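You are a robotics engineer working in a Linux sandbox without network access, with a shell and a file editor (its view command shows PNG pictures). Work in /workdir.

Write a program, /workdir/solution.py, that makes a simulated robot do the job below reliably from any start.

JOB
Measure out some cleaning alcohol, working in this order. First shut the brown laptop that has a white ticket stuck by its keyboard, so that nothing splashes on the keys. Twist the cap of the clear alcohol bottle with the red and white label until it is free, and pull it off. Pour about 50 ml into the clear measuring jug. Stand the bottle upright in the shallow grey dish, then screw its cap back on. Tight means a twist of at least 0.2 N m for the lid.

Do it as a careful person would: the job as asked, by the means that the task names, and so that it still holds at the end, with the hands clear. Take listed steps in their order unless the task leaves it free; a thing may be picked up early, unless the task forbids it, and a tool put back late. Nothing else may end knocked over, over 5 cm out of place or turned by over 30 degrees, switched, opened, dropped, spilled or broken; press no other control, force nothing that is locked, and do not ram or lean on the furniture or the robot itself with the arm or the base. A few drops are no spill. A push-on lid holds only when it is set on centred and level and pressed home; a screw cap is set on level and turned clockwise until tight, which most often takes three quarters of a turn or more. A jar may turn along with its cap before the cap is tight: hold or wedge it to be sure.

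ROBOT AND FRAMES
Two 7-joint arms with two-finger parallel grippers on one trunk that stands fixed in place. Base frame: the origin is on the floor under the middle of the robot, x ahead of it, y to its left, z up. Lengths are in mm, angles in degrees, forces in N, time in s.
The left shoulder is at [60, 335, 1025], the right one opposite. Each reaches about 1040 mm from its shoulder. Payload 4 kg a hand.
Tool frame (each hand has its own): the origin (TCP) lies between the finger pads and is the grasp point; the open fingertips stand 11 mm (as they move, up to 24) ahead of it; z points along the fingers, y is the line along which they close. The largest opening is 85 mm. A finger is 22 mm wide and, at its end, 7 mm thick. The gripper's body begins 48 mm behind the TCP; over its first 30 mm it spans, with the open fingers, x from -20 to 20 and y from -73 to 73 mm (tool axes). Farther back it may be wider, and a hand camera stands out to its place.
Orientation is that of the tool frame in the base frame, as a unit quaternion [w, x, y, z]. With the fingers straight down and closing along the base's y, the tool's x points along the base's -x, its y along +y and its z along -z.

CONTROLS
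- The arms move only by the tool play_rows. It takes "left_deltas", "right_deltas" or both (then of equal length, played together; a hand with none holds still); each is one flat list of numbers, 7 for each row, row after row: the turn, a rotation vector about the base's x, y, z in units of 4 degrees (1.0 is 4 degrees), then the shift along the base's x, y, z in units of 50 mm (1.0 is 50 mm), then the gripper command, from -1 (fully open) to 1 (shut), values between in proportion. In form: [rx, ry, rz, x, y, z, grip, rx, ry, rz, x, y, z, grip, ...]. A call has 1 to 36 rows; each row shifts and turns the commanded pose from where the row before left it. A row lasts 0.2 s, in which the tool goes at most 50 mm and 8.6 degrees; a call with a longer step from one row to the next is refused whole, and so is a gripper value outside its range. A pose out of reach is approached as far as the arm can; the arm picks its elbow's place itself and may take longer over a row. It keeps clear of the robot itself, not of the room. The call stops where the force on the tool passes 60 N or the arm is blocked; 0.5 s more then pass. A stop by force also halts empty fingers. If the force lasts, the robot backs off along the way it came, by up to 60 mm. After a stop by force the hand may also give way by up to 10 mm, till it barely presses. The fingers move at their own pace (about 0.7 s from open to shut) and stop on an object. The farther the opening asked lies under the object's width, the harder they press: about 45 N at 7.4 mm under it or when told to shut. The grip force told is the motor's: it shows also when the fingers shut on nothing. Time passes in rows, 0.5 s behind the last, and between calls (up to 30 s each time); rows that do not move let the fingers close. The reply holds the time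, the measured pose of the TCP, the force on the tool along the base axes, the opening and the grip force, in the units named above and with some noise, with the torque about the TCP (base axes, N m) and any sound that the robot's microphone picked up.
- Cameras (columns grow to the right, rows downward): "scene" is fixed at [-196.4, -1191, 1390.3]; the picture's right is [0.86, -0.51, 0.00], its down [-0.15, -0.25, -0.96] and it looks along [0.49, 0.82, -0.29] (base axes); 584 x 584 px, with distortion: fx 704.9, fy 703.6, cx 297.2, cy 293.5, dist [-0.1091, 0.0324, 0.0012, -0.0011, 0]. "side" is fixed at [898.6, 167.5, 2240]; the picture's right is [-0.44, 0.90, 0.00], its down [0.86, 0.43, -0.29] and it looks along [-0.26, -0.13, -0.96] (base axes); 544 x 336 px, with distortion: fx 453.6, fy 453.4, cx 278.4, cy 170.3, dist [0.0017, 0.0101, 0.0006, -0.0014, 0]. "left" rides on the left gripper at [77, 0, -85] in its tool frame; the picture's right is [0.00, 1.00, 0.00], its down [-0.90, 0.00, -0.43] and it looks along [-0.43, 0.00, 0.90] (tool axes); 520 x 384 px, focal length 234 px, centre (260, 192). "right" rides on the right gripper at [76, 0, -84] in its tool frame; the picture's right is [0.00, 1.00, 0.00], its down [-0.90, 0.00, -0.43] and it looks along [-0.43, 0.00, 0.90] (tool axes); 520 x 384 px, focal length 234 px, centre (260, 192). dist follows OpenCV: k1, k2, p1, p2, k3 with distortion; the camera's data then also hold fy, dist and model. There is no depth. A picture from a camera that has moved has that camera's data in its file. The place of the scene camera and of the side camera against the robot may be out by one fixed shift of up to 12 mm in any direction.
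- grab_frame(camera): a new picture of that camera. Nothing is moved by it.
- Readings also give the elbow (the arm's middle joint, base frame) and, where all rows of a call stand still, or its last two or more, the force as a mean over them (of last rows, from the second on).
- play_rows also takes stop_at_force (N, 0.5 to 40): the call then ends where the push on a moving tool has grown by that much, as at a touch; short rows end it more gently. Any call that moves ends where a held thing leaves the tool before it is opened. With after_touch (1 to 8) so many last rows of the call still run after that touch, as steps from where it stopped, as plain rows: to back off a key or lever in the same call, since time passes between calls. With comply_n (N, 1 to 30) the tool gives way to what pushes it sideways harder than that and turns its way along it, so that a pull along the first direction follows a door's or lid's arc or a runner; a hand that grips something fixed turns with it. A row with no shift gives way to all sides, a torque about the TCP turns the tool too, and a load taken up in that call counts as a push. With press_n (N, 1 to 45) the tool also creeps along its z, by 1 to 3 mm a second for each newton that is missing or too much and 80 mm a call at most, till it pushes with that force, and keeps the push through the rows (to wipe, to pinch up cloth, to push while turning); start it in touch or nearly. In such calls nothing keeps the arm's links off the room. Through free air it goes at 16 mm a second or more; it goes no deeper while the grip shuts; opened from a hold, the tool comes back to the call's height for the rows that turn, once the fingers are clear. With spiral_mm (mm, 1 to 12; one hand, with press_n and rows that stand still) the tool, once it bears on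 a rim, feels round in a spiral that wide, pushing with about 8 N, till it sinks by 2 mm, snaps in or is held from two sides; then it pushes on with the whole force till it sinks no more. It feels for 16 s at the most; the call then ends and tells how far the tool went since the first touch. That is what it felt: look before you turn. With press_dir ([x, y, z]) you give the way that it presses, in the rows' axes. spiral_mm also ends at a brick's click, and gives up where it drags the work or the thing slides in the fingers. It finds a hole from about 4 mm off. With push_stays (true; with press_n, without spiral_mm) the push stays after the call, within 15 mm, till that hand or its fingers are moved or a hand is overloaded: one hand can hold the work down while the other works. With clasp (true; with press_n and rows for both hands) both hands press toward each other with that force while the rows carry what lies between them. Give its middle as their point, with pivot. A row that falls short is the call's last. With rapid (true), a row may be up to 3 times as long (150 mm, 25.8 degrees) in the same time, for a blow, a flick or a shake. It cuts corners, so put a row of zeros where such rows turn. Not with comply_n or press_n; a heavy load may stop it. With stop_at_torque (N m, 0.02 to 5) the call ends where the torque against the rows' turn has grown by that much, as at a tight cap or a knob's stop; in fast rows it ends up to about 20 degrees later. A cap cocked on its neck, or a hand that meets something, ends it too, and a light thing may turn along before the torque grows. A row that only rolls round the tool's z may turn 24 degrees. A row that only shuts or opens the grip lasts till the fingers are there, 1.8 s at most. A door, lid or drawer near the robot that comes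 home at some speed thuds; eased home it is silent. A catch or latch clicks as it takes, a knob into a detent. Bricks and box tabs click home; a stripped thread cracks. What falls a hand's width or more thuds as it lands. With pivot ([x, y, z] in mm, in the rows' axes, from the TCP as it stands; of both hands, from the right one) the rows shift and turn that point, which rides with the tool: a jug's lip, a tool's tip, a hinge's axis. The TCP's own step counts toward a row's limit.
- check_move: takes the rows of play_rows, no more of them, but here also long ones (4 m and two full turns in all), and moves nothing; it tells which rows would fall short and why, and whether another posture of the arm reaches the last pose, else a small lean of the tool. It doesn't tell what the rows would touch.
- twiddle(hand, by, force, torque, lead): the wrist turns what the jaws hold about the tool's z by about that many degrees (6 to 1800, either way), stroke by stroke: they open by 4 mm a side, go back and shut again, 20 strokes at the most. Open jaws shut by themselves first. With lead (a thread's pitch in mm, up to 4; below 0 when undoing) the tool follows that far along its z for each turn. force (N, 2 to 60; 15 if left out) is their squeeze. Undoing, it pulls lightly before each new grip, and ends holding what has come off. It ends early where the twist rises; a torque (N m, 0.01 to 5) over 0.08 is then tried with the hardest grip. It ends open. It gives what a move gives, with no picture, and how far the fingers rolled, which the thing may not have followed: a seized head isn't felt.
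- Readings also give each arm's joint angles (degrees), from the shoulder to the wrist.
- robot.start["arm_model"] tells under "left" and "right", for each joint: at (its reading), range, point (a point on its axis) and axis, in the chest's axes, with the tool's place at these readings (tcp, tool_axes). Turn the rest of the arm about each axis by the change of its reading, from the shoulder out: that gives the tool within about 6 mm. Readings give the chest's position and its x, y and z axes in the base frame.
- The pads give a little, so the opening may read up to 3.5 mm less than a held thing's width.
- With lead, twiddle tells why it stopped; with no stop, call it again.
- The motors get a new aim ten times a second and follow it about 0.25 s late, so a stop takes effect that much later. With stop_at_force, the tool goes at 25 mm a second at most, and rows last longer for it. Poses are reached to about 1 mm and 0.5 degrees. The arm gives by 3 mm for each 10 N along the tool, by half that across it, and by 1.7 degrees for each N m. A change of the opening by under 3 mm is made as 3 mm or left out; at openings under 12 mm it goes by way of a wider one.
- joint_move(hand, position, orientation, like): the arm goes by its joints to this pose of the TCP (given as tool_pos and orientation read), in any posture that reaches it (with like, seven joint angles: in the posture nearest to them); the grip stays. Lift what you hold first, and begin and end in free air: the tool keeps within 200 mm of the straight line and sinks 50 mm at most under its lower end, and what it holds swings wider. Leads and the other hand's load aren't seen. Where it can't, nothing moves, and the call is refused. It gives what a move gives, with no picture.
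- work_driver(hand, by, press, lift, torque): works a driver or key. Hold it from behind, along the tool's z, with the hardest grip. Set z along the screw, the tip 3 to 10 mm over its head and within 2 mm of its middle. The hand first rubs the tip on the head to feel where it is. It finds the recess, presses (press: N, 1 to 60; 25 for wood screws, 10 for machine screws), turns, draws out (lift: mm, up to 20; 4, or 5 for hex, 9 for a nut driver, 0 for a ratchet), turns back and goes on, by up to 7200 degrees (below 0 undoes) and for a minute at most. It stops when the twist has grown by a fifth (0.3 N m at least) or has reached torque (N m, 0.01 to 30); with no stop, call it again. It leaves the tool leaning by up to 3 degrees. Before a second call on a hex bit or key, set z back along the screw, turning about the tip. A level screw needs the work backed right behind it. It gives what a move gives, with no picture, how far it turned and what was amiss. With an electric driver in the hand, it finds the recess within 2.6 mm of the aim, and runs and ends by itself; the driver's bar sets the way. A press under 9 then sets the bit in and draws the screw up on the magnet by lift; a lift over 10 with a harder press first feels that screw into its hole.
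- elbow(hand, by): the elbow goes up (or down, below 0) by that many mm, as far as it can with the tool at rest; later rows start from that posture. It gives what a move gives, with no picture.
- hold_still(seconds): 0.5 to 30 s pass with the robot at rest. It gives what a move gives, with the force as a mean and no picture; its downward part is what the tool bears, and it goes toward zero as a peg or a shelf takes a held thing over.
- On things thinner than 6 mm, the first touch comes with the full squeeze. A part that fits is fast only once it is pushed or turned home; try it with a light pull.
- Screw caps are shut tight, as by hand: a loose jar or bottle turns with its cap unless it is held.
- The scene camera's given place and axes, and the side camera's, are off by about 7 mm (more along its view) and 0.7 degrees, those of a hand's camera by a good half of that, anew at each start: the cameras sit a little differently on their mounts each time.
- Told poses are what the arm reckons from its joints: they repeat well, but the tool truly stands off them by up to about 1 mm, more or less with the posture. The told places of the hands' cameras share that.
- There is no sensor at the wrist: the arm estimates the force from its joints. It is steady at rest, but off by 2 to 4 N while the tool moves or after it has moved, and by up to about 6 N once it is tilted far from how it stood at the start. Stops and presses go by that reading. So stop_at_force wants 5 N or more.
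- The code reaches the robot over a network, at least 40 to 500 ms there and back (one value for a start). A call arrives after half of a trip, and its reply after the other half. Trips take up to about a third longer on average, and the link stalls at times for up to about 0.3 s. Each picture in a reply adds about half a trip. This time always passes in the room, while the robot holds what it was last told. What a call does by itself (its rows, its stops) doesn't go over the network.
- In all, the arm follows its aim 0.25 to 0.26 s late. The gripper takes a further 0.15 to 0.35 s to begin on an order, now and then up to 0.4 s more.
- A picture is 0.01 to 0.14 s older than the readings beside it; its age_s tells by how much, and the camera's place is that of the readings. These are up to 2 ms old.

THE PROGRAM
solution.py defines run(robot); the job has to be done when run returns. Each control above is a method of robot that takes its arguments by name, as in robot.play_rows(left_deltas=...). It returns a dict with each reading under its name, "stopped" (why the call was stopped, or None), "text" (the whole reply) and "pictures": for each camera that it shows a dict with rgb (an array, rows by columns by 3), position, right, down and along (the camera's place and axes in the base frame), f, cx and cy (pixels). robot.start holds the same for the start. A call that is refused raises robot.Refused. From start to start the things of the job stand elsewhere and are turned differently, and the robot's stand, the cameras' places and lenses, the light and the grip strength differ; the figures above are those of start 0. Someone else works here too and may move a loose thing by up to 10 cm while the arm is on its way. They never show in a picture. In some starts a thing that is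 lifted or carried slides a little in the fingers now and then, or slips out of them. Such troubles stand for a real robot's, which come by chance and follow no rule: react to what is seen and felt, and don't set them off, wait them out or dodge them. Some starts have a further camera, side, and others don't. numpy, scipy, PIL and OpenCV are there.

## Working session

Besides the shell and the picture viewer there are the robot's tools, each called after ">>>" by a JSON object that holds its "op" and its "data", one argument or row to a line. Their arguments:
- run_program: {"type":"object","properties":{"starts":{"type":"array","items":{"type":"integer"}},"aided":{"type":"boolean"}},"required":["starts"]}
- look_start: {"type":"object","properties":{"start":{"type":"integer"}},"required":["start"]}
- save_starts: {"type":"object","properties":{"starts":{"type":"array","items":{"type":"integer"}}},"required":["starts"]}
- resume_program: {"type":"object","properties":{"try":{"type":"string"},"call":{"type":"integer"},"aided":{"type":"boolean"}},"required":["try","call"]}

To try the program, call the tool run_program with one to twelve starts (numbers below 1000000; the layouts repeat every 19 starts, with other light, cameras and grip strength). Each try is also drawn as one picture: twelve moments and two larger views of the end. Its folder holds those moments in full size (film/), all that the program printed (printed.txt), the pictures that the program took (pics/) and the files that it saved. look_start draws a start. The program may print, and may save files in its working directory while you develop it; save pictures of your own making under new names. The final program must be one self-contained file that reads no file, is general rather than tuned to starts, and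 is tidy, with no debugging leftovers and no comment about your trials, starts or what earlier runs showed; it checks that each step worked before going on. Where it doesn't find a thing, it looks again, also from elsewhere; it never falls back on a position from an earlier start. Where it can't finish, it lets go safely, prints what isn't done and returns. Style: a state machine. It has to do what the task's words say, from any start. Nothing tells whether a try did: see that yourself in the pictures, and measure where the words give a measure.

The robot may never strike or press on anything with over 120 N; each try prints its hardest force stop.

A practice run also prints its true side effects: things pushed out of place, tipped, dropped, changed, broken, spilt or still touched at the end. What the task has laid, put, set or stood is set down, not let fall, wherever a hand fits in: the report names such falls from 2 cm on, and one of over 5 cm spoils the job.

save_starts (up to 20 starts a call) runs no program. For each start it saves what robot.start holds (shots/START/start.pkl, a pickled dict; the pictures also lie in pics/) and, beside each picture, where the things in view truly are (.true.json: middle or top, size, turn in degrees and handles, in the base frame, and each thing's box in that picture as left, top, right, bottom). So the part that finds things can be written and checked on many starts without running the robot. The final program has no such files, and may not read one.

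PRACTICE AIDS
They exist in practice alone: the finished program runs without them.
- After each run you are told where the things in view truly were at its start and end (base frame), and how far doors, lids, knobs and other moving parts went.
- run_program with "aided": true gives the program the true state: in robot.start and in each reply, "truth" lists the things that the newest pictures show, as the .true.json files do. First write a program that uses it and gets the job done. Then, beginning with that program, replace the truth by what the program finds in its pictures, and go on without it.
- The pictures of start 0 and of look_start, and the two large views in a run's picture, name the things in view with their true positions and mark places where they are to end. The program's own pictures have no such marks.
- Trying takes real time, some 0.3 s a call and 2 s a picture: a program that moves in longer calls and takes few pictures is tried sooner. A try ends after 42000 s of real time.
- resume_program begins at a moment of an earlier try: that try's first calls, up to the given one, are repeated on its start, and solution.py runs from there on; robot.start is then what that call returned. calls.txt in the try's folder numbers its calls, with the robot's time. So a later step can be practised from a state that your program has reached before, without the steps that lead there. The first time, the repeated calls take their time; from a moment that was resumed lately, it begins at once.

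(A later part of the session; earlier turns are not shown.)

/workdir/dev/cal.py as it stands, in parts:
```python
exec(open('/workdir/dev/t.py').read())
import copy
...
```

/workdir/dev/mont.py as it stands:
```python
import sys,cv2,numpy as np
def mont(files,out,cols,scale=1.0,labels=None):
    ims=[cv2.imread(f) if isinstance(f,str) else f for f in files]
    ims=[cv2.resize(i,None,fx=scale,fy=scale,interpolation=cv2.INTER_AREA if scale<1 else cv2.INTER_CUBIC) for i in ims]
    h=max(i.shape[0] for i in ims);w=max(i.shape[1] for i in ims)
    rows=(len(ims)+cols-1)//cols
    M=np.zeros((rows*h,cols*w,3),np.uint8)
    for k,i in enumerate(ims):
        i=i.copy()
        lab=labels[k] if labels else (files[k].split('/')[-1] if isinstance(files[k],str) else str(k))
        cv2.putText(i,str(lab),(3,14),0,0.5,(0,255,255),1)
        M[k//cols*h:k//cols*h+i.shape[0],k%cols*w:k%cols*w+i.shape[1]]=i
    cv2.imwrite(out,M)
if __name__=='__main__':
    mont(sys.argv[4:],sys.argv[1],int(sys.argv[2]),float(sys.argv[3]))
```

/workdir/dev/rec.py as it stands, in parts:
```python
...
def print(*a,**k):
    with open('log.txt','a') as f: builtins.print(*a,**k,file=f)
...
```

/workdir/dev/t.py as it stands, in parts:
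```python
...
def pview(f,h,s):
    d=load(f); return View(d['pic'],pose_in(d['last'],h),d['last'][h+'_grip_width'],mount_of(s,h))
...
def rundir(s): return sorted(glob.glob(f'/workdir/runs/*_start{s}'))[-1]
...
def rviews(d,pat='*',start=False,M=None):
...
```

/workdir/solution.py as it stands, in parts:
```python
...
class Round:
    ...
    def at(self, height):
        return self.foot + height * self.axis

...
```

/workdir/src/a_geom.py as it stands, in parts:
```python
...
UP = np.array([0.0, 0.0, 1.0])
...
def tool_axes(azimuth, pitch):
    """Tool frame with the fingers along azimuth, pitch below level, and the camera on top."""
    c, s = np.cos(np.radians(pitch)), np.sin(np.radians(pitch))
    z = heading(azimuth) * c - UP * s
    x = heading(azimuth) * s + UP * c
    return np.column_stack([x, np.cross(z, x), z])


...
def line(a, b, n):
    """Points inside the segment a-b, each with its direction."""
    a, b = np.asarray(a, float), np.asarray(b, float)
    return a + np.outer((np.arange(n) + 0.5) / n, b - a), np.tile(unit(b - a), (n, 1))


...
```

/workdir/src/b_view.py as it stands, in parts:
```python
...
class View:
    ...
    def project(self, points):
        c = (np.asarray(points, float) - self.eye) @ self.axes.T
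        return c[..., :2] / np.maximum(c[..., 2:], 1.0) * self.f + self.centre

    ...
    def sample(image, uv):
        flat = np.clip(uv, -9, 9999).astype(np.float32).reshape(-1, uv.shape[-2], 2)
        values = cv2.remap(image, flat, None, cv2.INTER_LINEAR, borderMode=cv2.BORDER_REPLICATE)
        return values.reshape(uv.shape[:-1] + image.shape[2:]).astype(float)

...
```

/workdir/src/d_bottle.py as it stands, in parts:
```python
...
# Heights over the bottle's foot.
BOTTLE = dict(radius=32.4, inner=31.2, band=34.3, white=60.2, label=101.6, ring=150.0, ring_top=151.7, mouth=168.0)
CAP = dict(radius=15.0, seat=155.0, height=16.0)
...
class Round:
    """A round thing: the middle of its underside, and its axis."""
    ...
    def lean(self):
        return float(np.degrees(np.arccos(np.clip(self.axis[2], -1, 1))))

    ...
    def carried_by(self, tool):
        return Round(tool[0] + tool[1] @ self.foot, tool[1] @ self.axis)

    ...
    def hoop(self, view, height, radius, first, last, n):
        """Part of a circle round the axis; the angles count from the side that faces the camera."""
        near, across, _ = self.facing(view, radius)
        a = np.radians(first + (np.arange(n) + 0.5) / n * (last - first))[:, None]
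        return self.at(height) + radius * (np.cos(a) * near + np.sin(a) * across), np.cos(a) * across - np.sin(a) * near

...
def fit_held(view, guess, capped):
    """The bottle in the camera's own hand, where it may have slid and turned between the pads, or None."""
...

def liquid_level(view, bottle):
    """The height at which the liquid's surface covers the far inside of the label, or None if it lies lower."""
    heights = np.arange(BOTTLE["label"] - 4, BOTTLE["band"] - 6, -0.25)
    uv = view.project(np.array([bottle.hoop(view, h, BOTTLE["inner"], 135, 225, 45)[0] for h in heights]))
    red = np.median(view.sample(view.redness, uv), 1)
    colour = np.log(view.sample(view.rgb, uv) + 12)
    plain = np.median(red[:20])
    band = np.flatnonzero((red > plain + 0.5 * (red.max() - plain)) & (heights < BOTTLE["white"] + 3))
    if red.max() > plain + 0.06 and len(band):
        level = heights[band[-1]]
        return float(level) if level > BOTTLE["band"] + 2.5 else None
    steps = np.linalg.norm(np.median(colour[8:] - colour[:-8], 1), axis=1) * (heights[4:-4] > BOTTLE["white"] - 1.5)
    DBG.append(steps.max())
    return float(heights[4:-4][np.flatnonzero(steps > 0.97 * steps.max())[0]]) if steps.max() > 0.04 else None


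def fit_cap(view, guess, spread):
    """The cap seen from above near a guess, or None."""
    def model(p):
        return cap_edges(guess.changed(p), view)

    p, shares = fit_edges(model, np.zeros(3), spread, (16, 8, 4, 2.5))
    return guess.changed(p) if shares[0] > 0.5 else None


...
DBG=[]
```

```bash
cd /workdir; cat dev/rec.py dev/x3.py dev/t.py dev/mk2.sh; ls runs
```

```text
import pickle, time, sys
np.set_printoptions(precision=1, suppress=True, linewidth=170)
import builtins, traceback
def print(*a,**k):
    with open('log.txt','a') as f: builtins.print(*a,**k,file=f)
class Rec:
    """records every picture with readings and truth"""
    def __init__(s, robot):
        s.r=robot; s.start=robot.start; s.Refused=robot.Refused; s.last=robot.start; s.truth={}; s.n=0; s.tag='x'; s.t0=time.time()
        s.note(robot.start)
        if 'pictures' in s.start: pickle.dump({k:v for k,v in s.start.items()},open('start.pkl','wb'))
    def note(s,o):
        if 'left_tool_pos' in o: s.last=o
        for t in o.get('truth') or []: s.truth[t['name']]=t
    def __getattr__(s,name):
        def f(**kw):
            try: o=getattr(s.r,name)(**kw)
            except s.Refused as e: print('REFUSED',name,e); raise
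            s.note(o)
            extra=[l for l in o['text'].split('\n') if not l.startswith(('left','right','chest','clock','taken','every row'))]
            if [l for l in extra if 'lasted' not in l] or 'would fall short' in o['text']: print('   [%s] %s'%(name,(' | '.join(extra) or o['text']).replace('; the commanded pose now lies on the row\'s line, as far along as the tool got','').replace('the force on the tool changed by as much as was asked','force')[:260]))
            if name=='grab_frame':
                s.n+=1; c=kw['camera']
                pickle.dump(dict(pic=o['pictures'][c],truth=dict(s.truth),last={k:v for k,v in s.last.items() if k not in('pictures','truth')}),open('%03d_%s_%s.pkl'%(s.n,s.tag,c),'wb'))
            return o
        return f
    def show(s,h,tag=''):
        o=s.last; print(tag,'t',o['clock'],'real %d'%(time.time()-s.t0),h,o[h+'_tool_pos'],'F',o[h+'_force'],'T',o[h+'_ft_torque'],'w',o[h+'_grip_width'],o[h+'_gripper_force'],'q',np.round(o[h+'_joint angles']).astype(int).tolist(),'elb',int(o[h+'_elbow'][2]))
def run(robot):
    r=Rec(robot); j=Job(r); state='survey'
    try:
      while state!='pour':
        r.tag=state; state=getattr(j,state)()
        t=r.truth['alcohol bottle']; print('>',r.tag,'t',r.last['clock'],'real %d'%(time.time()-r.t0),'bottle err',j.bottle.foot-t['centre']+84*UP,np.round(DBG,2).tolist()); DBG.clear()
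    except Exception: print(traceback.format_exc()[-600:])
import os; os.environ["OMP_NUM_THREADS"]="1"; os.environ["OPENBLAS_NUM_THREADS"]="1"
import sys,glob,json,pickle,os,time
sys.path.insert(0,'/workdir/dev')
for _f in sorted(glob.glob('/workdir/src/*.py')): exec(compile(open(_f).read(),_f,'exec'))
from mont import mont
np.set_printoptions(precision=2,suppress=True,linewidth=170)
def load(f): return pickle.load(open(f,'rb'))
def truth(s):
    th={}
    for f in glob.glob(f'/workdir/shots/{s}/pics/*.true.json'):
        for t in json.load(open(f))['things']: th[t['name']]=t
    return th
_M={}
def mount_of(s,h):
    if (s,h) not in _M:
        st=load(f'/workdir/shots/{s}/start.pkl'); m=told_mount(st['pictures'][h],pose_in(st,h))
        e=mount_error([View(st['pictures'][h],pose_in(st,h),85,m)]); _M[s,h]=(m[0]+e,m[1])
    return _M[s,h]
def sview(s,h):
    st=load(f'/workdir/shots/{s}/start.pkl'); return View(st['pictures'][h],pose_in(st,h),st[h+'_grip_width'],mount_of(s,h))
def pview(f,h,s):
    d=load(f); return View(d['pic'],pose_in(d['last'],h),d['last'][h+'_grip_width'],mount_of(s,h))
def show(v,edges=(),k=2,gamma=1,pts=None,mask=False):
    im=(255*(np.clip(v.rgb,0,255)/255)**gamma).astype(np.uint8)[...,::-1]
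    if mask: im=im.copy(); im[v.free<.5]//=2; im[...,0][v.free<.5]+=90
    im=cv2.resize(im,None,fx=k,fy=k,interpolation=cv2.INTER_CUBIC)
    P=[e.points for e in edges if e.view is v]+([pts] if pts is not None else [])
    for p in P:
        for u,w in v.project(p).reshape(-1,2):
            if abs(u)<3000 and abs(w)<3000: cv2.circle(im,(int((u+.5)*k),int((w+.5)*k)),1,(0,255,0),-1)
    return im
def sproj(p,X):
    c=(np.asarray(X,float)-p['position'])@np.array([p['right'],p['down'],p['along']]).T
    K=np.array([[p['f'],0,p['cx']],[0,p['fy'],p['cy']],[0,0,1]])
    return cv2.projectPoints(c.reshape(-1,1,3),np.zeros(3),np.zeros(3),K,np.array(p['dist'],float))[0].reshape(-1,2)
def rundir(s): return sorted(glob.glob(f'/workdir/runs/*_start{s}'))[-1]
def rmounts(d):
    f=d+'/mounts.pk'
    if os.path.exists(f): return load(f)
    st=load(d+'/start.pkl'); M={}
    for h in HANDS:
        m=told_mount(st['pictures'][h],pose_in(st,h)); e=mount_error([View(st['pictures'][h],pose_in(st,h),85,m)]); M[h]=(m[0]+e,m[1])
    try: pickle.dump(M,open(f,'wb'))
    except OSError: pass
    return M
def rviews(d,pat='*',start=False,M=None):
    M=M or rmounts(d); V=[]; T={}
    if start:
        st=load(d+'/start.pkl')
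        V=[View(st['pictures'][h],pose_in(st,h),85,M[h]) for h in HANDS]
    for f in sorted(glob.glob(d+f'/[0-9]{pat}.pkl')):
        h=f[:-4].split('_')[-1]
        if h not in HANDS: continue
        x=load(f); v=View(x['pic'],pose_in(x['last'],h),x['last'][h+'_grip_width'],M[h]); v.truth=x['truth']; v.name=os.path.basename(f)[:-4]; v.last=x['last']; V.append(v)
    return V
def tr(T,name):
    if name=='jug':
        t=T['measuring jug']; return np.array(t['centre'])[:2]-14.5*heading(t['yaw'])[:2],t['yaw']
    if name=='dish': return np.array(T['parts dish']['centre'][:2]),90
    return np.array(T['ticketed laptop lid']['pivot'][:2]),1.15
def pmap(f,items):
    from multiprocessing import Pool
    cv2.setNumThreads(0)
    with Pool(2) as p: return p.map(f,list(items))
#!/bin/bash
cd /workdir; cat src/*.py dev/rec.py "$@" > solution.py
002_start0
003_start4
004_start4
005_start4
006_start4
007_start4
008_start100
008_start101
008_start102
008_start103
009_start104
009_start105
009_start106
009_start107
009_start108
009_start109
009_start110
009_start111
009_start112
009_start113
009_start114
009_start115
010_start116
010_start117
010_start118
010_start119
011_start120
011_start121
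011_start122
011_start123
```

```bash
cd /workdir; ls runs/011_start120 runs/011_start120/film | head -80; cat runs/011_start120/log.txt | head -40; ls runs/007_start4; cat dev/x_lib.py | head -100; cat dev/mont.py
```

```text
runs/011_start120:
001_survey_left.pkl
002_survey_right.pkl
003_survey_right.pkl
004_shut_lid_left.pkl
005_shut_lid_right.pkl
006_take_bottle_left.pkl
007_take_bottle_left.pkl
008_take_bottle_left.pkl
009_take_bottle_left.pkl
010_uncap_right.pkl
011_uncap_left.pkl
012_uncap_left.pkl
013_uncap_left.pkl
014_uncap_left.pkl
015_uncap_right.pkl
016_uncap_left.pkl
calls.txt
film
film.png
log.txt
mounts.pk
pics
printed.txt
solution.py
start.pkl

runs/011_start120/film:
00_0s.png
01_18s.png
02_23s.png
03_47s.png
04_64s.png
05_82s.png
06_87s.png
07_100s.png
08_113s.png
09_128s.png
10_135s.png
11_143s.png
> survey t 24.0 real 73 bottle err [ 0.1 -1.1  0.9] []
   [play_rows] stopped in row 15 (left hand): force
lid 0.5259922262713417 1.0
> shut_lid t 56.0 real 147 bottle err [ 0.1 -1.1  0.9] []
held -70.0 [-77.4  -1.7  15.3] [ 1.   0.  -0.2] 154.9999999999999 60.1
> take_bottle t 77.0 real 189 bottle err [ 1.8  1.7 -0.2] [0.92, 0.8, 0.67, 0.65]
strokes -14.395520883127372 75.60447911687262 offset [-0.3  1.5 -0.1]
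turned 90.0 155.79999999999984 [-75.9  -0.   17.4] 29.6
turned 180.0 157.09999999999977 [-78.2  -1.1  15.9] 29.1
turned 270.0 158.2999999999997 [-78.5  -0.9  14.4] 29.6
turned 360.0 158.89999999999966 [-78.2  -1.3  12.6] 29.6
off 154.6999999999999 29.6
> uncap t 142.8 real 422 bottle err [-0.6  5.2 -0.2] [0.71, 0.5, 0.53, 0.5, 0.74]
calls.txt
film
film.png
l_0.pkl
l_0.png
l_84_0.pkl
l_84_0.png
l_84_1.pkl
l_84_1.png
l_84_2.pkl
l_84_2.png
l_87_0.pkl
l_87_0.png
l_87_1.pkl
l_87_1.png
l_87_2.pkl
l_87_2.png
l_90_0.pkl
l_90_0.png
l_90_1.pkl
l_90_1.png
l_90_2.pkl
l_90_2.png
l_done84.pkl
l_done84.png
l_done87.pkl
l_done87.png
l_done90.pkl
l_done90.png
pics
printed.txt
r_0.pkl
r_0.png
r_84_0.pkl
r_84_0.png
r_84_1.pkl
r_84_1.png
r_84_2.pkl
r_84_2.png
r_87_0.pkl
r_87_0.png
r_87_1.pkl
r_87_1.png
r_87_2.pkl
r_87_2.png
r_90_0.pkl
r_90_0.png
r_90_1.pkl
r_90_1.png
r_90_2.pkl
r_90_2.png
r_done84.pkl
r_done84.png
r_done87.pkl
r_done87.png
r_done90.pkl
r_done90.png
solution.py
import cv2, time, json, pickle
np.set_printoptions(precision=1,suppress=True,linewidth=160)
def q2R(q): return Rot.from_quat([q[1],q[2],q[3],q[0]]).as_matrix()
def R2q(R):
    x,y,z,w=Rot.from_matrix(R).as_quat(); return [float(w),float(x),float(y),float(z)]
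def g_of(w): return float(np.clip(1-2*w/85.0,-1,1))
class X:
    def __init__(s,robot):
        s.r=robot; s.last=robot.start
        s.grip={h:(-1.0 if s.last[h+'_grip_width']>80 else 1.0) for h in('left','right')}
        if 'arm_model' in s.last:
            s.ch={h:Chain(s.last['arm_model'][h],np.array(s.last['chest position'])) for h in s.grip}
        s.truth={}; s.note(s.last); s.n=0
    def note(s,o):
        if 'left_tool_pos' in o: s.last=o
        tr=o.get('truth')
        if tr:
            if isinstance(tr,dict): tr=tr.get('things',[])
            for t in tr: s.truth[t['name']]=t
        return o
    def pose(s,h): return np.array(s.last[h+'_tool_pos']),q2R(s.last[h+'_orientation'])
    def q(s,h): return np.array(s.last[h+'_joint angles'])
    def show(s,h,tag=''):
        o=s.last; p,R=s.pose(h)
        print(tag,'t',o['clock'],h,p,'z',np.round(R[:,2],2).tolist(),'F',o[h+'_force'],'T',o[h+'_ft_torque'],'w',o[h+'_grip_width'],o[h+'_gripper_force'],'q',s.q(h),'stop',o['stopped'],{k:v for k,v in o.items() if 'sound' in k or 'hear' in k})
    def rows(s,h,poses,grip=None,**kw):
        if grip is not None: s.grip[h]=grip
        p,R=s.pose(h); rows=[]
        for pp,RR in poses:
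            rows.append([*(np.degrees(Rot.from_matrix(RR@R.T).as_rotvec())/4),*((pp-p)/50),s.grip[h]]); p,R=pp,RR
        for i in range(0,len(rows),36):
            o=s.note(s.r.play_rows(**{h+'_deltas':[float(v) for r in rows[i:i+36] for v in r]},**kw))
            if o['stopped']: break
        return o
    def go(s,h,pos=None,R=None,grip=None,v=30,w=7,**kw):
        p0,R0=s.pose(h); pos=p0 if pos is None else np.array(pos,float); R=R0 if R is None else R
        rv=Rot.from_matrix(R@R0.T).as_rotvec()
        n=int(max(1,np.ceil(np.linalg.norm(pos-p0)/v),np.ceil(np.degrees(np.linalg.norm(rv))/w)))
        return s.rows(h,[(p0+(pos-p0)*k/n,Rot.from_rotvec(rv*k/n).as_matrix()@R0) for k in range(1,n+1)],grip,**kw)
    def jm(s,h,pos,R,like=None):
        kw={} if like is None else {'like':[float(v) for v in like]}
        return s.note(s.r.joint_move(hand=h,position=[float(v) for v in pos],orientation=R2q(R),**kw))
    def pic(s,cam,name=None):
        o=s.note(s.r.grab_frame(camera=cam)); p=o['pictures'][cam]
        if name:
            cv2.imwrite(name+'.png',p['rgb'][...,::-1])
            pickle.dump(dict(pic=p,truth=dict(s.truth),last={k:v for k,v in s.last.items() if k not in('pictures','truth')}),open(name+'.pkl','wb'))
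        return p
def best_ik(ch,p,R,h,near=None,n=25):
    rng=np.random.default_rng(0); best=None
    sg=1
    az=np.degrees(np.arctan2(p[1]-(335 if h=='left' else -335),p[0]-60))
    for k in range(n):
        q0=np.array([-az if h=='left' else az,30,0,90,0,0,0])+rng.normal(size=7)*[30,20,30,15,70,40,70]*(k>0)
        q,e=ch.ik(p,R,q0)
        if e>1: continue
        P=ch.fk(q)[2]
        m=np.minimum(q-ch.lo,ch.hi-q)
        c=-P[3][2]/10+np.sum(np.maximum(0,40-m)**2)/20+(np.abs(q[[0,2,4,6]])**2).sum()/1500
        if near is not None: c+=np.abs(q-near).sum()/10
        if best is None or c<best[0]: best=(c,q)
    return None if best is None else best[1]
def jgo(x,h,p,R):
    q=best_ik(x.ch[h],np.array(p,float),R,h); print('like',q)
    o=x.jm(h,p,R,q); x.show(h,'jm'); return o
def close_lid(x):
    L=x.truth['ticketed laptop lid']; P=np.array(L['pivot'])+[0,60,0]
    def pose(a,r=235,off=5):
        pitch=np.interp(a,[0,45,90],[78,48,45])
        R=tool(0,pitch); c,s=np.cos(np.radians(a)),np.sin(np.radians(a))
        tip=P+r*np.array([-c,0,s])+off*np.array([s,0,c])
        return tip-R[:,2]*24,R
    p,R=pose(88,r=255)
    jgo(x,'left',p+[-60,0,90],R)
    x.go('left',p+[0,0,60],R,grip=1); x.go('left',p,R); x.show('left','behind')
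    x.pic('scene','lid0')
    for a0,a1 in((88,70),(70,55),(55,40),(40,20),(20,6)):
        x.rows('left',[pose(a,r=np.interp(a,[45,88],[235,255])) for a in np.arange(a0-2,a1-.1,-2)]); x.show('left','a%d'%a1); print(x.truth['ticketed laptop lid']['now'])
        if a1==55: x.pic('scene','lid1')
    p,R=x.pose('left')
    o=x.go('left',p-[0,0,45],v=3,stop_at_force=15); x.show('left','press'); print(x.truth['ticketed laptop lid']['now'],o['text'][-300:])
    x.pic('scene','lid2')
    x.go('left',x.pose('left')[0]+[0,0,200]); print(x.truth['ticketed laptop lid']['now'])
def cap_pose(c,az,pitch=50):
    """c: centre of the cap's underside"""
    R=tool(az,pitch); return c-R[:,2]*22.5+R[:,0]*11,R
def tr(x,n): 
    t=x.truth[n]; return n,t['centre'],t.get('yaw'),t.get('tilt')
def pour_pose(lip,az,th,side,L=90,phi=15):
    a=np.array([np.cos(np.radians(az)),np.sin(np.radians(az)),0]); d=side*np.array([-a[1],a[0],0])
    Q=rot(np.cross([0,0,1],d),th); b=Q@[0,0,1]
    return lip-Q@d*12-b*L, Q@tool(az,phi)
HANDPTS=np.array([[x_,s*y_,z_] for s in(1,-1) for x_,y_,z_ in [(11,45,18),(-11,45,18),(14,58,-15),(-14,58,-15),(20,70,-48),(-20,70,-48),(20,70,-78),(-20,70,-78),(35,40,-100),(-55,25,-100),(-55,25,-130),(95,22,-85),(0,48,-200),(0,50,-310),(75,48,-170),(-48,0,-310)]],float)
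def pour_clear(J,az,th,side,back=15,gap=12):
    d=side*np.array([-np.sin(np.radians(az)),np.cos(np.radians(az)),0])
    p,R=pour_pose(J-back*d,az,th,side)
    b=R@tool(az,15).T@[0,0,1]
    low=min((p+HANDPTS[:8].tolist()[0][0]*0+HANDPTS@R.T)[:,2].min(), p[2]-78*b[2]-32*np.sin(np.radians(th)))
    return p+[0,0,J[2]+gap-low],R
import sys,cv2,numpy as np
def mont(files,out,cols,scale=1.0,labels=None):
    ims=[cv2.imread(f) if isinstance(f,str) else f for f in files]
    ims=[cv2.resize(i,None,fx=scale,fy=scale,interpolation=cv2.INTER_AREA if scale<1 else cv2.INTER_CUBIC) for i in ims]
    h=max(i.shape[0] for i in ims);w=max(i.shape[1] for i in ims)
    rows=(len(ims)+cols-1)//cols
    M=np.zeros((rows*h,cols*w,3),np.uint8)
    for k,i in enumerate(ims):
        i=i.copy()
        lab=labels[k] if labels else (files[k].split('/')[-1] if isinstance(files[k],str) else str(k))
        cv2.putText(i,str(lab),(3,14),0,0.5,(0,255,255),1)
        M[k//cols*h:k//cols*h+i.shape[0],k%cols*w:k%cols*w+i.shape[1]]=i
    cv2.imwrite(out,M)
if __name__=='__main__':
    mont(sys.argv[4:],sys.argv[1],int(sys.argv[2]),float(sys.argv[3]))
```

```bash
cd /workdir; python3 dev/mont.py view/m.png 3 1 runs/007_start4/l_0.png runs/007_start4/l_87_1.png runs/007_start4/l_done87.png runs/007_start4/r_0.png runs/007_start4/r_87_1.png runs/007_start4/r_done90.png; tail -30 runs/007_start4/solution.py; cat runs/007_start4/printed.txt | cut -c1-260 | head -40
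```

```text
def pour_clear(J,az,th,side,back=15,gap=12):
    d=side*np.array([-np.sin(np.radians(az)),np.cos(np.radians(az)),0])
    p,R=pour_pose(J-back*d,az,th,side)
    b=R@tool(az,15).T@[0,0,1]
    low=min((p+HANDPTS[:8].tolist()[0][0]*0+HANDPTS@R.T)[:,2].min(), p[2]-78*b[2]-32*np.sin(np.radians(th)))
    return p+[0,0,J[2]+gap-low],R
def run(robot):
    x=X(robot); x.grip={'left':g_of(52),'right':g_of(22)}
    J=np.array([564,-447,905.]); az=-57; side=-1
    x.go('right',[470,-690,1040],tool(55,35),v=25,w=4); x.show('right')
    P=lambda th: pour_clear(J,az,th,side)
    print([(t,P(t)[0].round()) for t in (0,20,40,60,80,90,100)])
    x.go('left',P(0)[0]*[0,0,1]+x.pose('left')[0]*[1,1,0],v=20)
    x.go('left',*P(0),v=20,w=3); x.show('left','over'); x.pic('left','l_0'); x.pic('right','r_0')
    def weigh(tag,n=2,sec=3):
        out=[]
        for k in range(n):
            o=x.note(robot.hold_still(seconds=sec)); out.append(o['left_mean force'][2])
        print(tag,out,[k for k in o if not k.startswith(('left_','right_','chest'))][3:-2],time.time()-t0)
    t0=time.time()
    def tilt(a,b,step=4): return x.rows('left',[P(t) for t in np.linspace(a,b,int(np.ceil(abs(b-a)/step))+1)[1:]])
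    weigh('up')
    for t in (84,87,90):
        tilt(0,76); tilt(76,t,1)
        x.show('left','th')
        for k in range(3):
            x.pic('left','l_%d_%d'%(t,k)); x.pic('right','r_%d_%d'%(t,k)); weigh('th %d'%t,2,1.5)
        tilt(t,0); weigh('up')
        x.pic('left','l_done%d'%t); x.pic('right','r_done%d'%t)
    print(x.truth['measuring jug'])
 t 168.7 right [ 469.6 -689.8 1039. ] z [0.47, 0.67, -0.57] F [-1.0, -2.5, -0.5] T [0.33, -0.3, 0.16] w 29.2 19.8 q [ -85.4   81.5 -111.2   53.2   39.8  100.1   70. ] stop None {}
[(0, array([ 587., -432.,  995.])), (20, array([ 612., -416., 1001.])), (40, array([ 633., -402.,  997.])), (60, array([ 647., -393.,  984.])), (80, array([ 653., -389.,  987.])), (90, array([ 652., -390.,  987.])), (100, array([ 649., -392.,  993.]))]
over t 174.7 left [ 587.1 -431.6  994.6] z [0.53, -0.81, -0.26] F [-4.8, -1.5, -0.1] T [0.22, -0.01, 0.55] w 59.2 27.3 q [ 54.7  59.    0.6  62.9   8.7 -17.1  -8. ] stop None {}
up [-0.35, -0.32] [] 29.73994755744934
th t 191.5 left [ 652.9 -389.1  987.2] z [0.74, -0.67, -0.02] F [-4.6, -2.0, 0.3] T [0.21, 0.23, 0.81] w 59.2 27.2 q [ 79.6  80.   65.6  64.8 -14.  -26.8  31.8] stop None {}
th 84 [0.22, 0.21] [] 799.5183670520782
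th 84 [0.19, 0.25] [] 1327.7216351032257
th 84 [0.28, 0.28] [] 1735.4532043933868
up [1.01, 1.03] [] 2303.8611419200897
th t 233.3 left [ 653.1 -389.7  988.2] z [0.74, -0.67, -0.01] F [-6.4, -1.4, -0.7] T [0.15, 0.17, 0.77] w 59.2 26.5 q [ 80.   81.   67.3  64.7 -14.1 -27.   33.1] stop None {}
th 87 [0.06, 0.08] [] 3348.8881707191467
th 87 [0.11, 0.11] [] 3829.2725126743317
th 87 [0.04, 0.08] [] 4325.78799366951
up [-1.24, -1.25] [] 4742.433509588242
th t 275.8 left [ 652.5 -390.2  986.8] z [0.74, -0.67, 0.01] F [-7.2, 0.1, 1.7] T [0.31, 0.25, 0.71] w 59.2 27.1 q [ 80.6  82.8  69.8  64.6 -16.4 -27.1  35.1] stop None {}
th 90 [1.87, 1.9] [] 5732.226237535477
th 90 [1.99, 2.02] [] 6534.605668544769
th 90 [2.06, 2.06] [] 7128.183927297592
up [1.52, 1.5] [] 7467.823207139969
{'name': 'measuring jug', 'centre': [564.0, -447.0, 832.0], 'size': [173.0, 120.0, 145.0], 'yaw': -144.0, 'tilt': 0, 'foot_top_z': [760.0, 905.0], 'handles': [[499.0, -494.0, 840.0]]}
```

View /workdir/view/m.png

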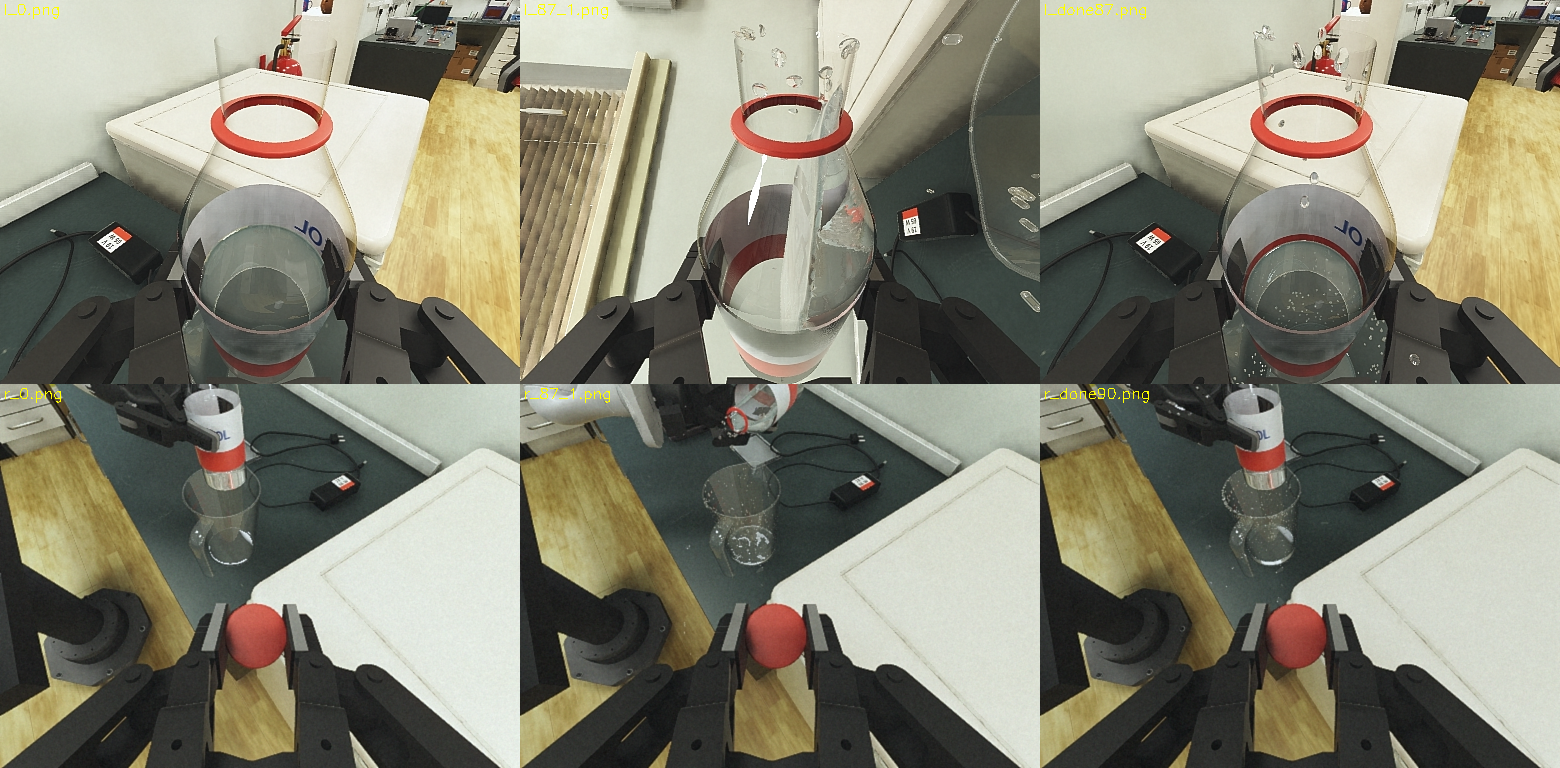

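View /workdir/runs/011_start120/film.png

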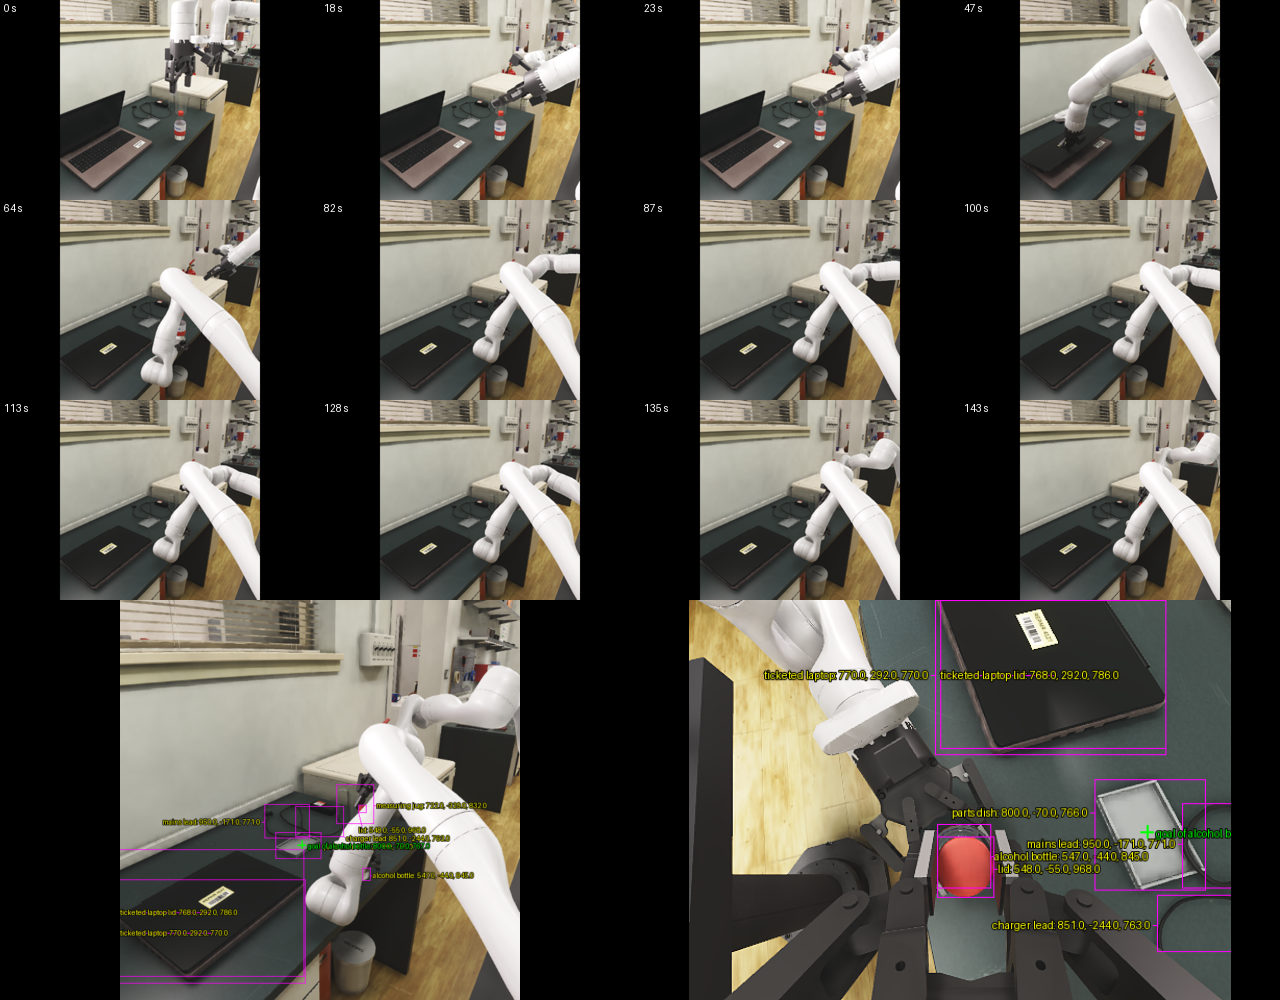

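```bash
cd /workdir; cat > /tmp/lv.py <<'E'
exec(open('/workdir/dev/t.py').read())
HELD=Round(np.array([-80,0,0.])@np.eye(3)*0+tool_axes(0,12).T@(-80*UP),tool_axes(0,12).T@UP)
def prof(view,b,r=31.0):
    heights=np.arange(97,24,-0.25)
    P=np.array([Round(b.at(h)).hoop(view,0,r,140,220,41)[0] for h in heights])
    rgb=view.sample(view.rgb,view.project(P))
    return heights,rgb
ims=[];lab=[]
for s in (120,121,122,123):
    for v in rviews(rundir(s),'*left')[5:7]:
        b=fit_held(v,HELD.carried_by(v.tool),True)
        h,rgb=prof(v,b); im=cv2.resize((255*(rgb/255)**.7).astype(np.uint8)[...,::-1],None,fx=3,fy=2,interpolation=cv2.INTER_NEAREST)
        for z in range(30,100,10): y=int((97-z)*8); cv2.line(im,(0,y),(10,y),(0,255,0)); cv2.putText(im,str(z),(12,y+4),0,.35,(0,255,0))
        ims.append(im); lab.append(str(s))
for n in ('l_0','l_done84','l_done87','l_done90'):
    v=pview(f'runs/007_start4/{n}.pkl','left',4)
    b=fit_held(v,Round(tool_axes(0,15).T@(-80*UP),tool_axes(0,15).T@UP).carried_by(v.tool),False)
    h,rgb=prof(v,b); im=cv2.resize((255*(rgb/255)**.7).astype(np.uint8)[...,::-1],None,fx=3,fy=2,interpolation=cv2.INTER_NEAREST)
    for z in range(30,100,10): y=int((97-z)*8); cv2.line(im,(0,y),(10,y),(0,255,0)); cv2.putText(im,str(z),(12,y+4),0,.35,(0,255,0))
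    ims.append(im); lab.append(n)
mont(ims,'view/m.png',12,1,lab)
E
python3 /tmp/lv.py
```

```text
(no output)
```

View /workdir/view/m.png

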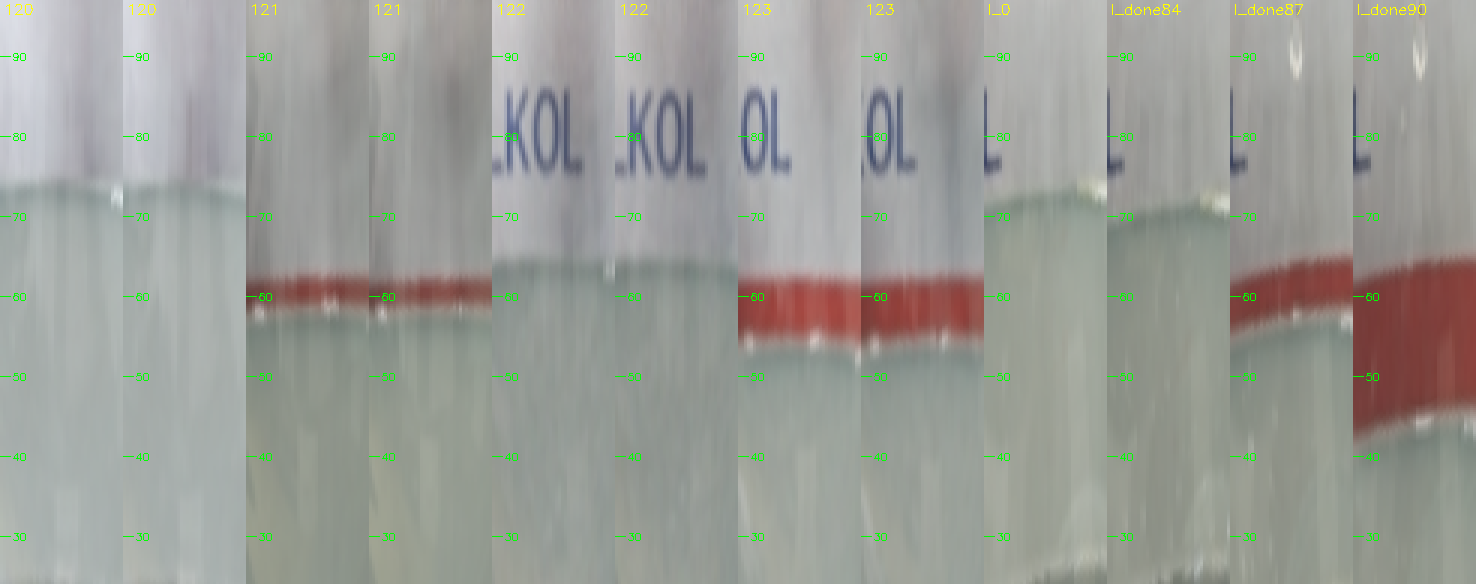

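```bash
cd /workdir; python3 - <<'E'
import re
p='src/d_bottle.py'; s=open(p).read()
a=s.index('def liquid_level'); b=s.index('def fit_cap')
s=s[:a]+'''def liquid_level(view, bottle):
    """The height at which the liquid covers the far inside of the label, or None if that cannot be seen."""
    heights = np.arange(BOTTLE["label"] - 4, BOTTLE["band"] - 6, -0.25)
    hoops = np.array([Round(bottle.at(h)).hoop(view, 0, BOTTLE["inner"], 152, 208, 29)[0] for h in heights])
    rgb = view.sample(view.rgb, view.project(hoops))
    green = np.median(rgb / np.median(rgb[:30], (0, 1)) @ [-0.5, 1, -0.5], 1)
    green = np.where(heights > BOTTLE["white"] + 8, green.clip(0), green)
    steps = np.convolve(green, np.r_[np.ones(12), 0, -np.ones(12)] / 12, "valid")
    level = np.average(heights[12:-12], weights=(steps - 0.8 * steps.max()).clip(1e-9))
    DBG.append(steps.max())
    return float(level) if steps.max() > 0.015 and level > BOTTLE["band"] + 3.5 else None


'''+s[b:]
s=s.replace('inner=31.2','inner=31.0')
open(p,'w').write(s)
E
cat > /tmp/lv.py <<'E'
exec(open('/workdir/dev/t.py').read())
HELD=Round(tool_axes(0,12).T@(-80*UP),tool_axes(0,12).T@UP)
for s in (120,121,122,123):
    out=[]
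    for v in rviews(rundir(s),'*left')[5:]:
        cp=not v.name.startswith('016')
        b=fit_held(v,HELD.carried_by(v.tool),cp); DBG.clear()
        out.append((round(liquid_level(v,b),1),round(float(DBG[-1]),3),round(b.lean(),1)) if b else None)
    print(s,out)
for n in ('l_0','l_done84','l_done87','l_done90'):
    v=pview(f'runs/007_start4/{n}.pkl','left',4)
    b=fit_held(v,Round(tool_axes(0,15).T@(-80*UP),tool_axes(0,15).T@UP).carried_by(v.tool),False)
    print(n,liquid_level(v,b),DBG[-1],b.lean())
E
python3 /tmp/lv.py
```

```text
120 [(74.3, 0.041, 1.2), (74.4, 0.045, 1.5), (74.5, 0.048, 0.9), (74.5, 0.046, 1.6), (73.9, 0.04, 3.3), (74.6, 0.028, 2.9)]
121 [(58.5, 0.162, 0.5), (58.4, 0.169, 1.1), (58.5, 0.17, 1.1), (58.5, 0.165, 0.2), (58.9, 0.169, 1.6), (58.6, 0.151, 0.8)]
122 [(65.0, 0.037, 0.3), (65.1, 0.043, 0.9), (65.1, 0.043, 1.2), (65.1, 0.043, 1.4), (64.9, 0.042, 2.0), (64.9, 0.034, 1.5)]
123 [(54.9, 0.218, 0.4), (54.9, 0.231, 0.1), (54.8, 0.222, 1.0), (54.9, 0.228, 2.1), (54.9, 0.23, 2.7), (54.5, 0.194, 2.5)]
l_0 73.72267163971425 0.040569002856297075 2.527764242512438
l_done84 71.93258173053154 0.03596344276595897 2.463093445914764
l_done87 57.79062113027028 0.17030106416746862 2.6329302108658297
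l_done90 44.85872058129138 0.150236666827738 2.367755271624681
```

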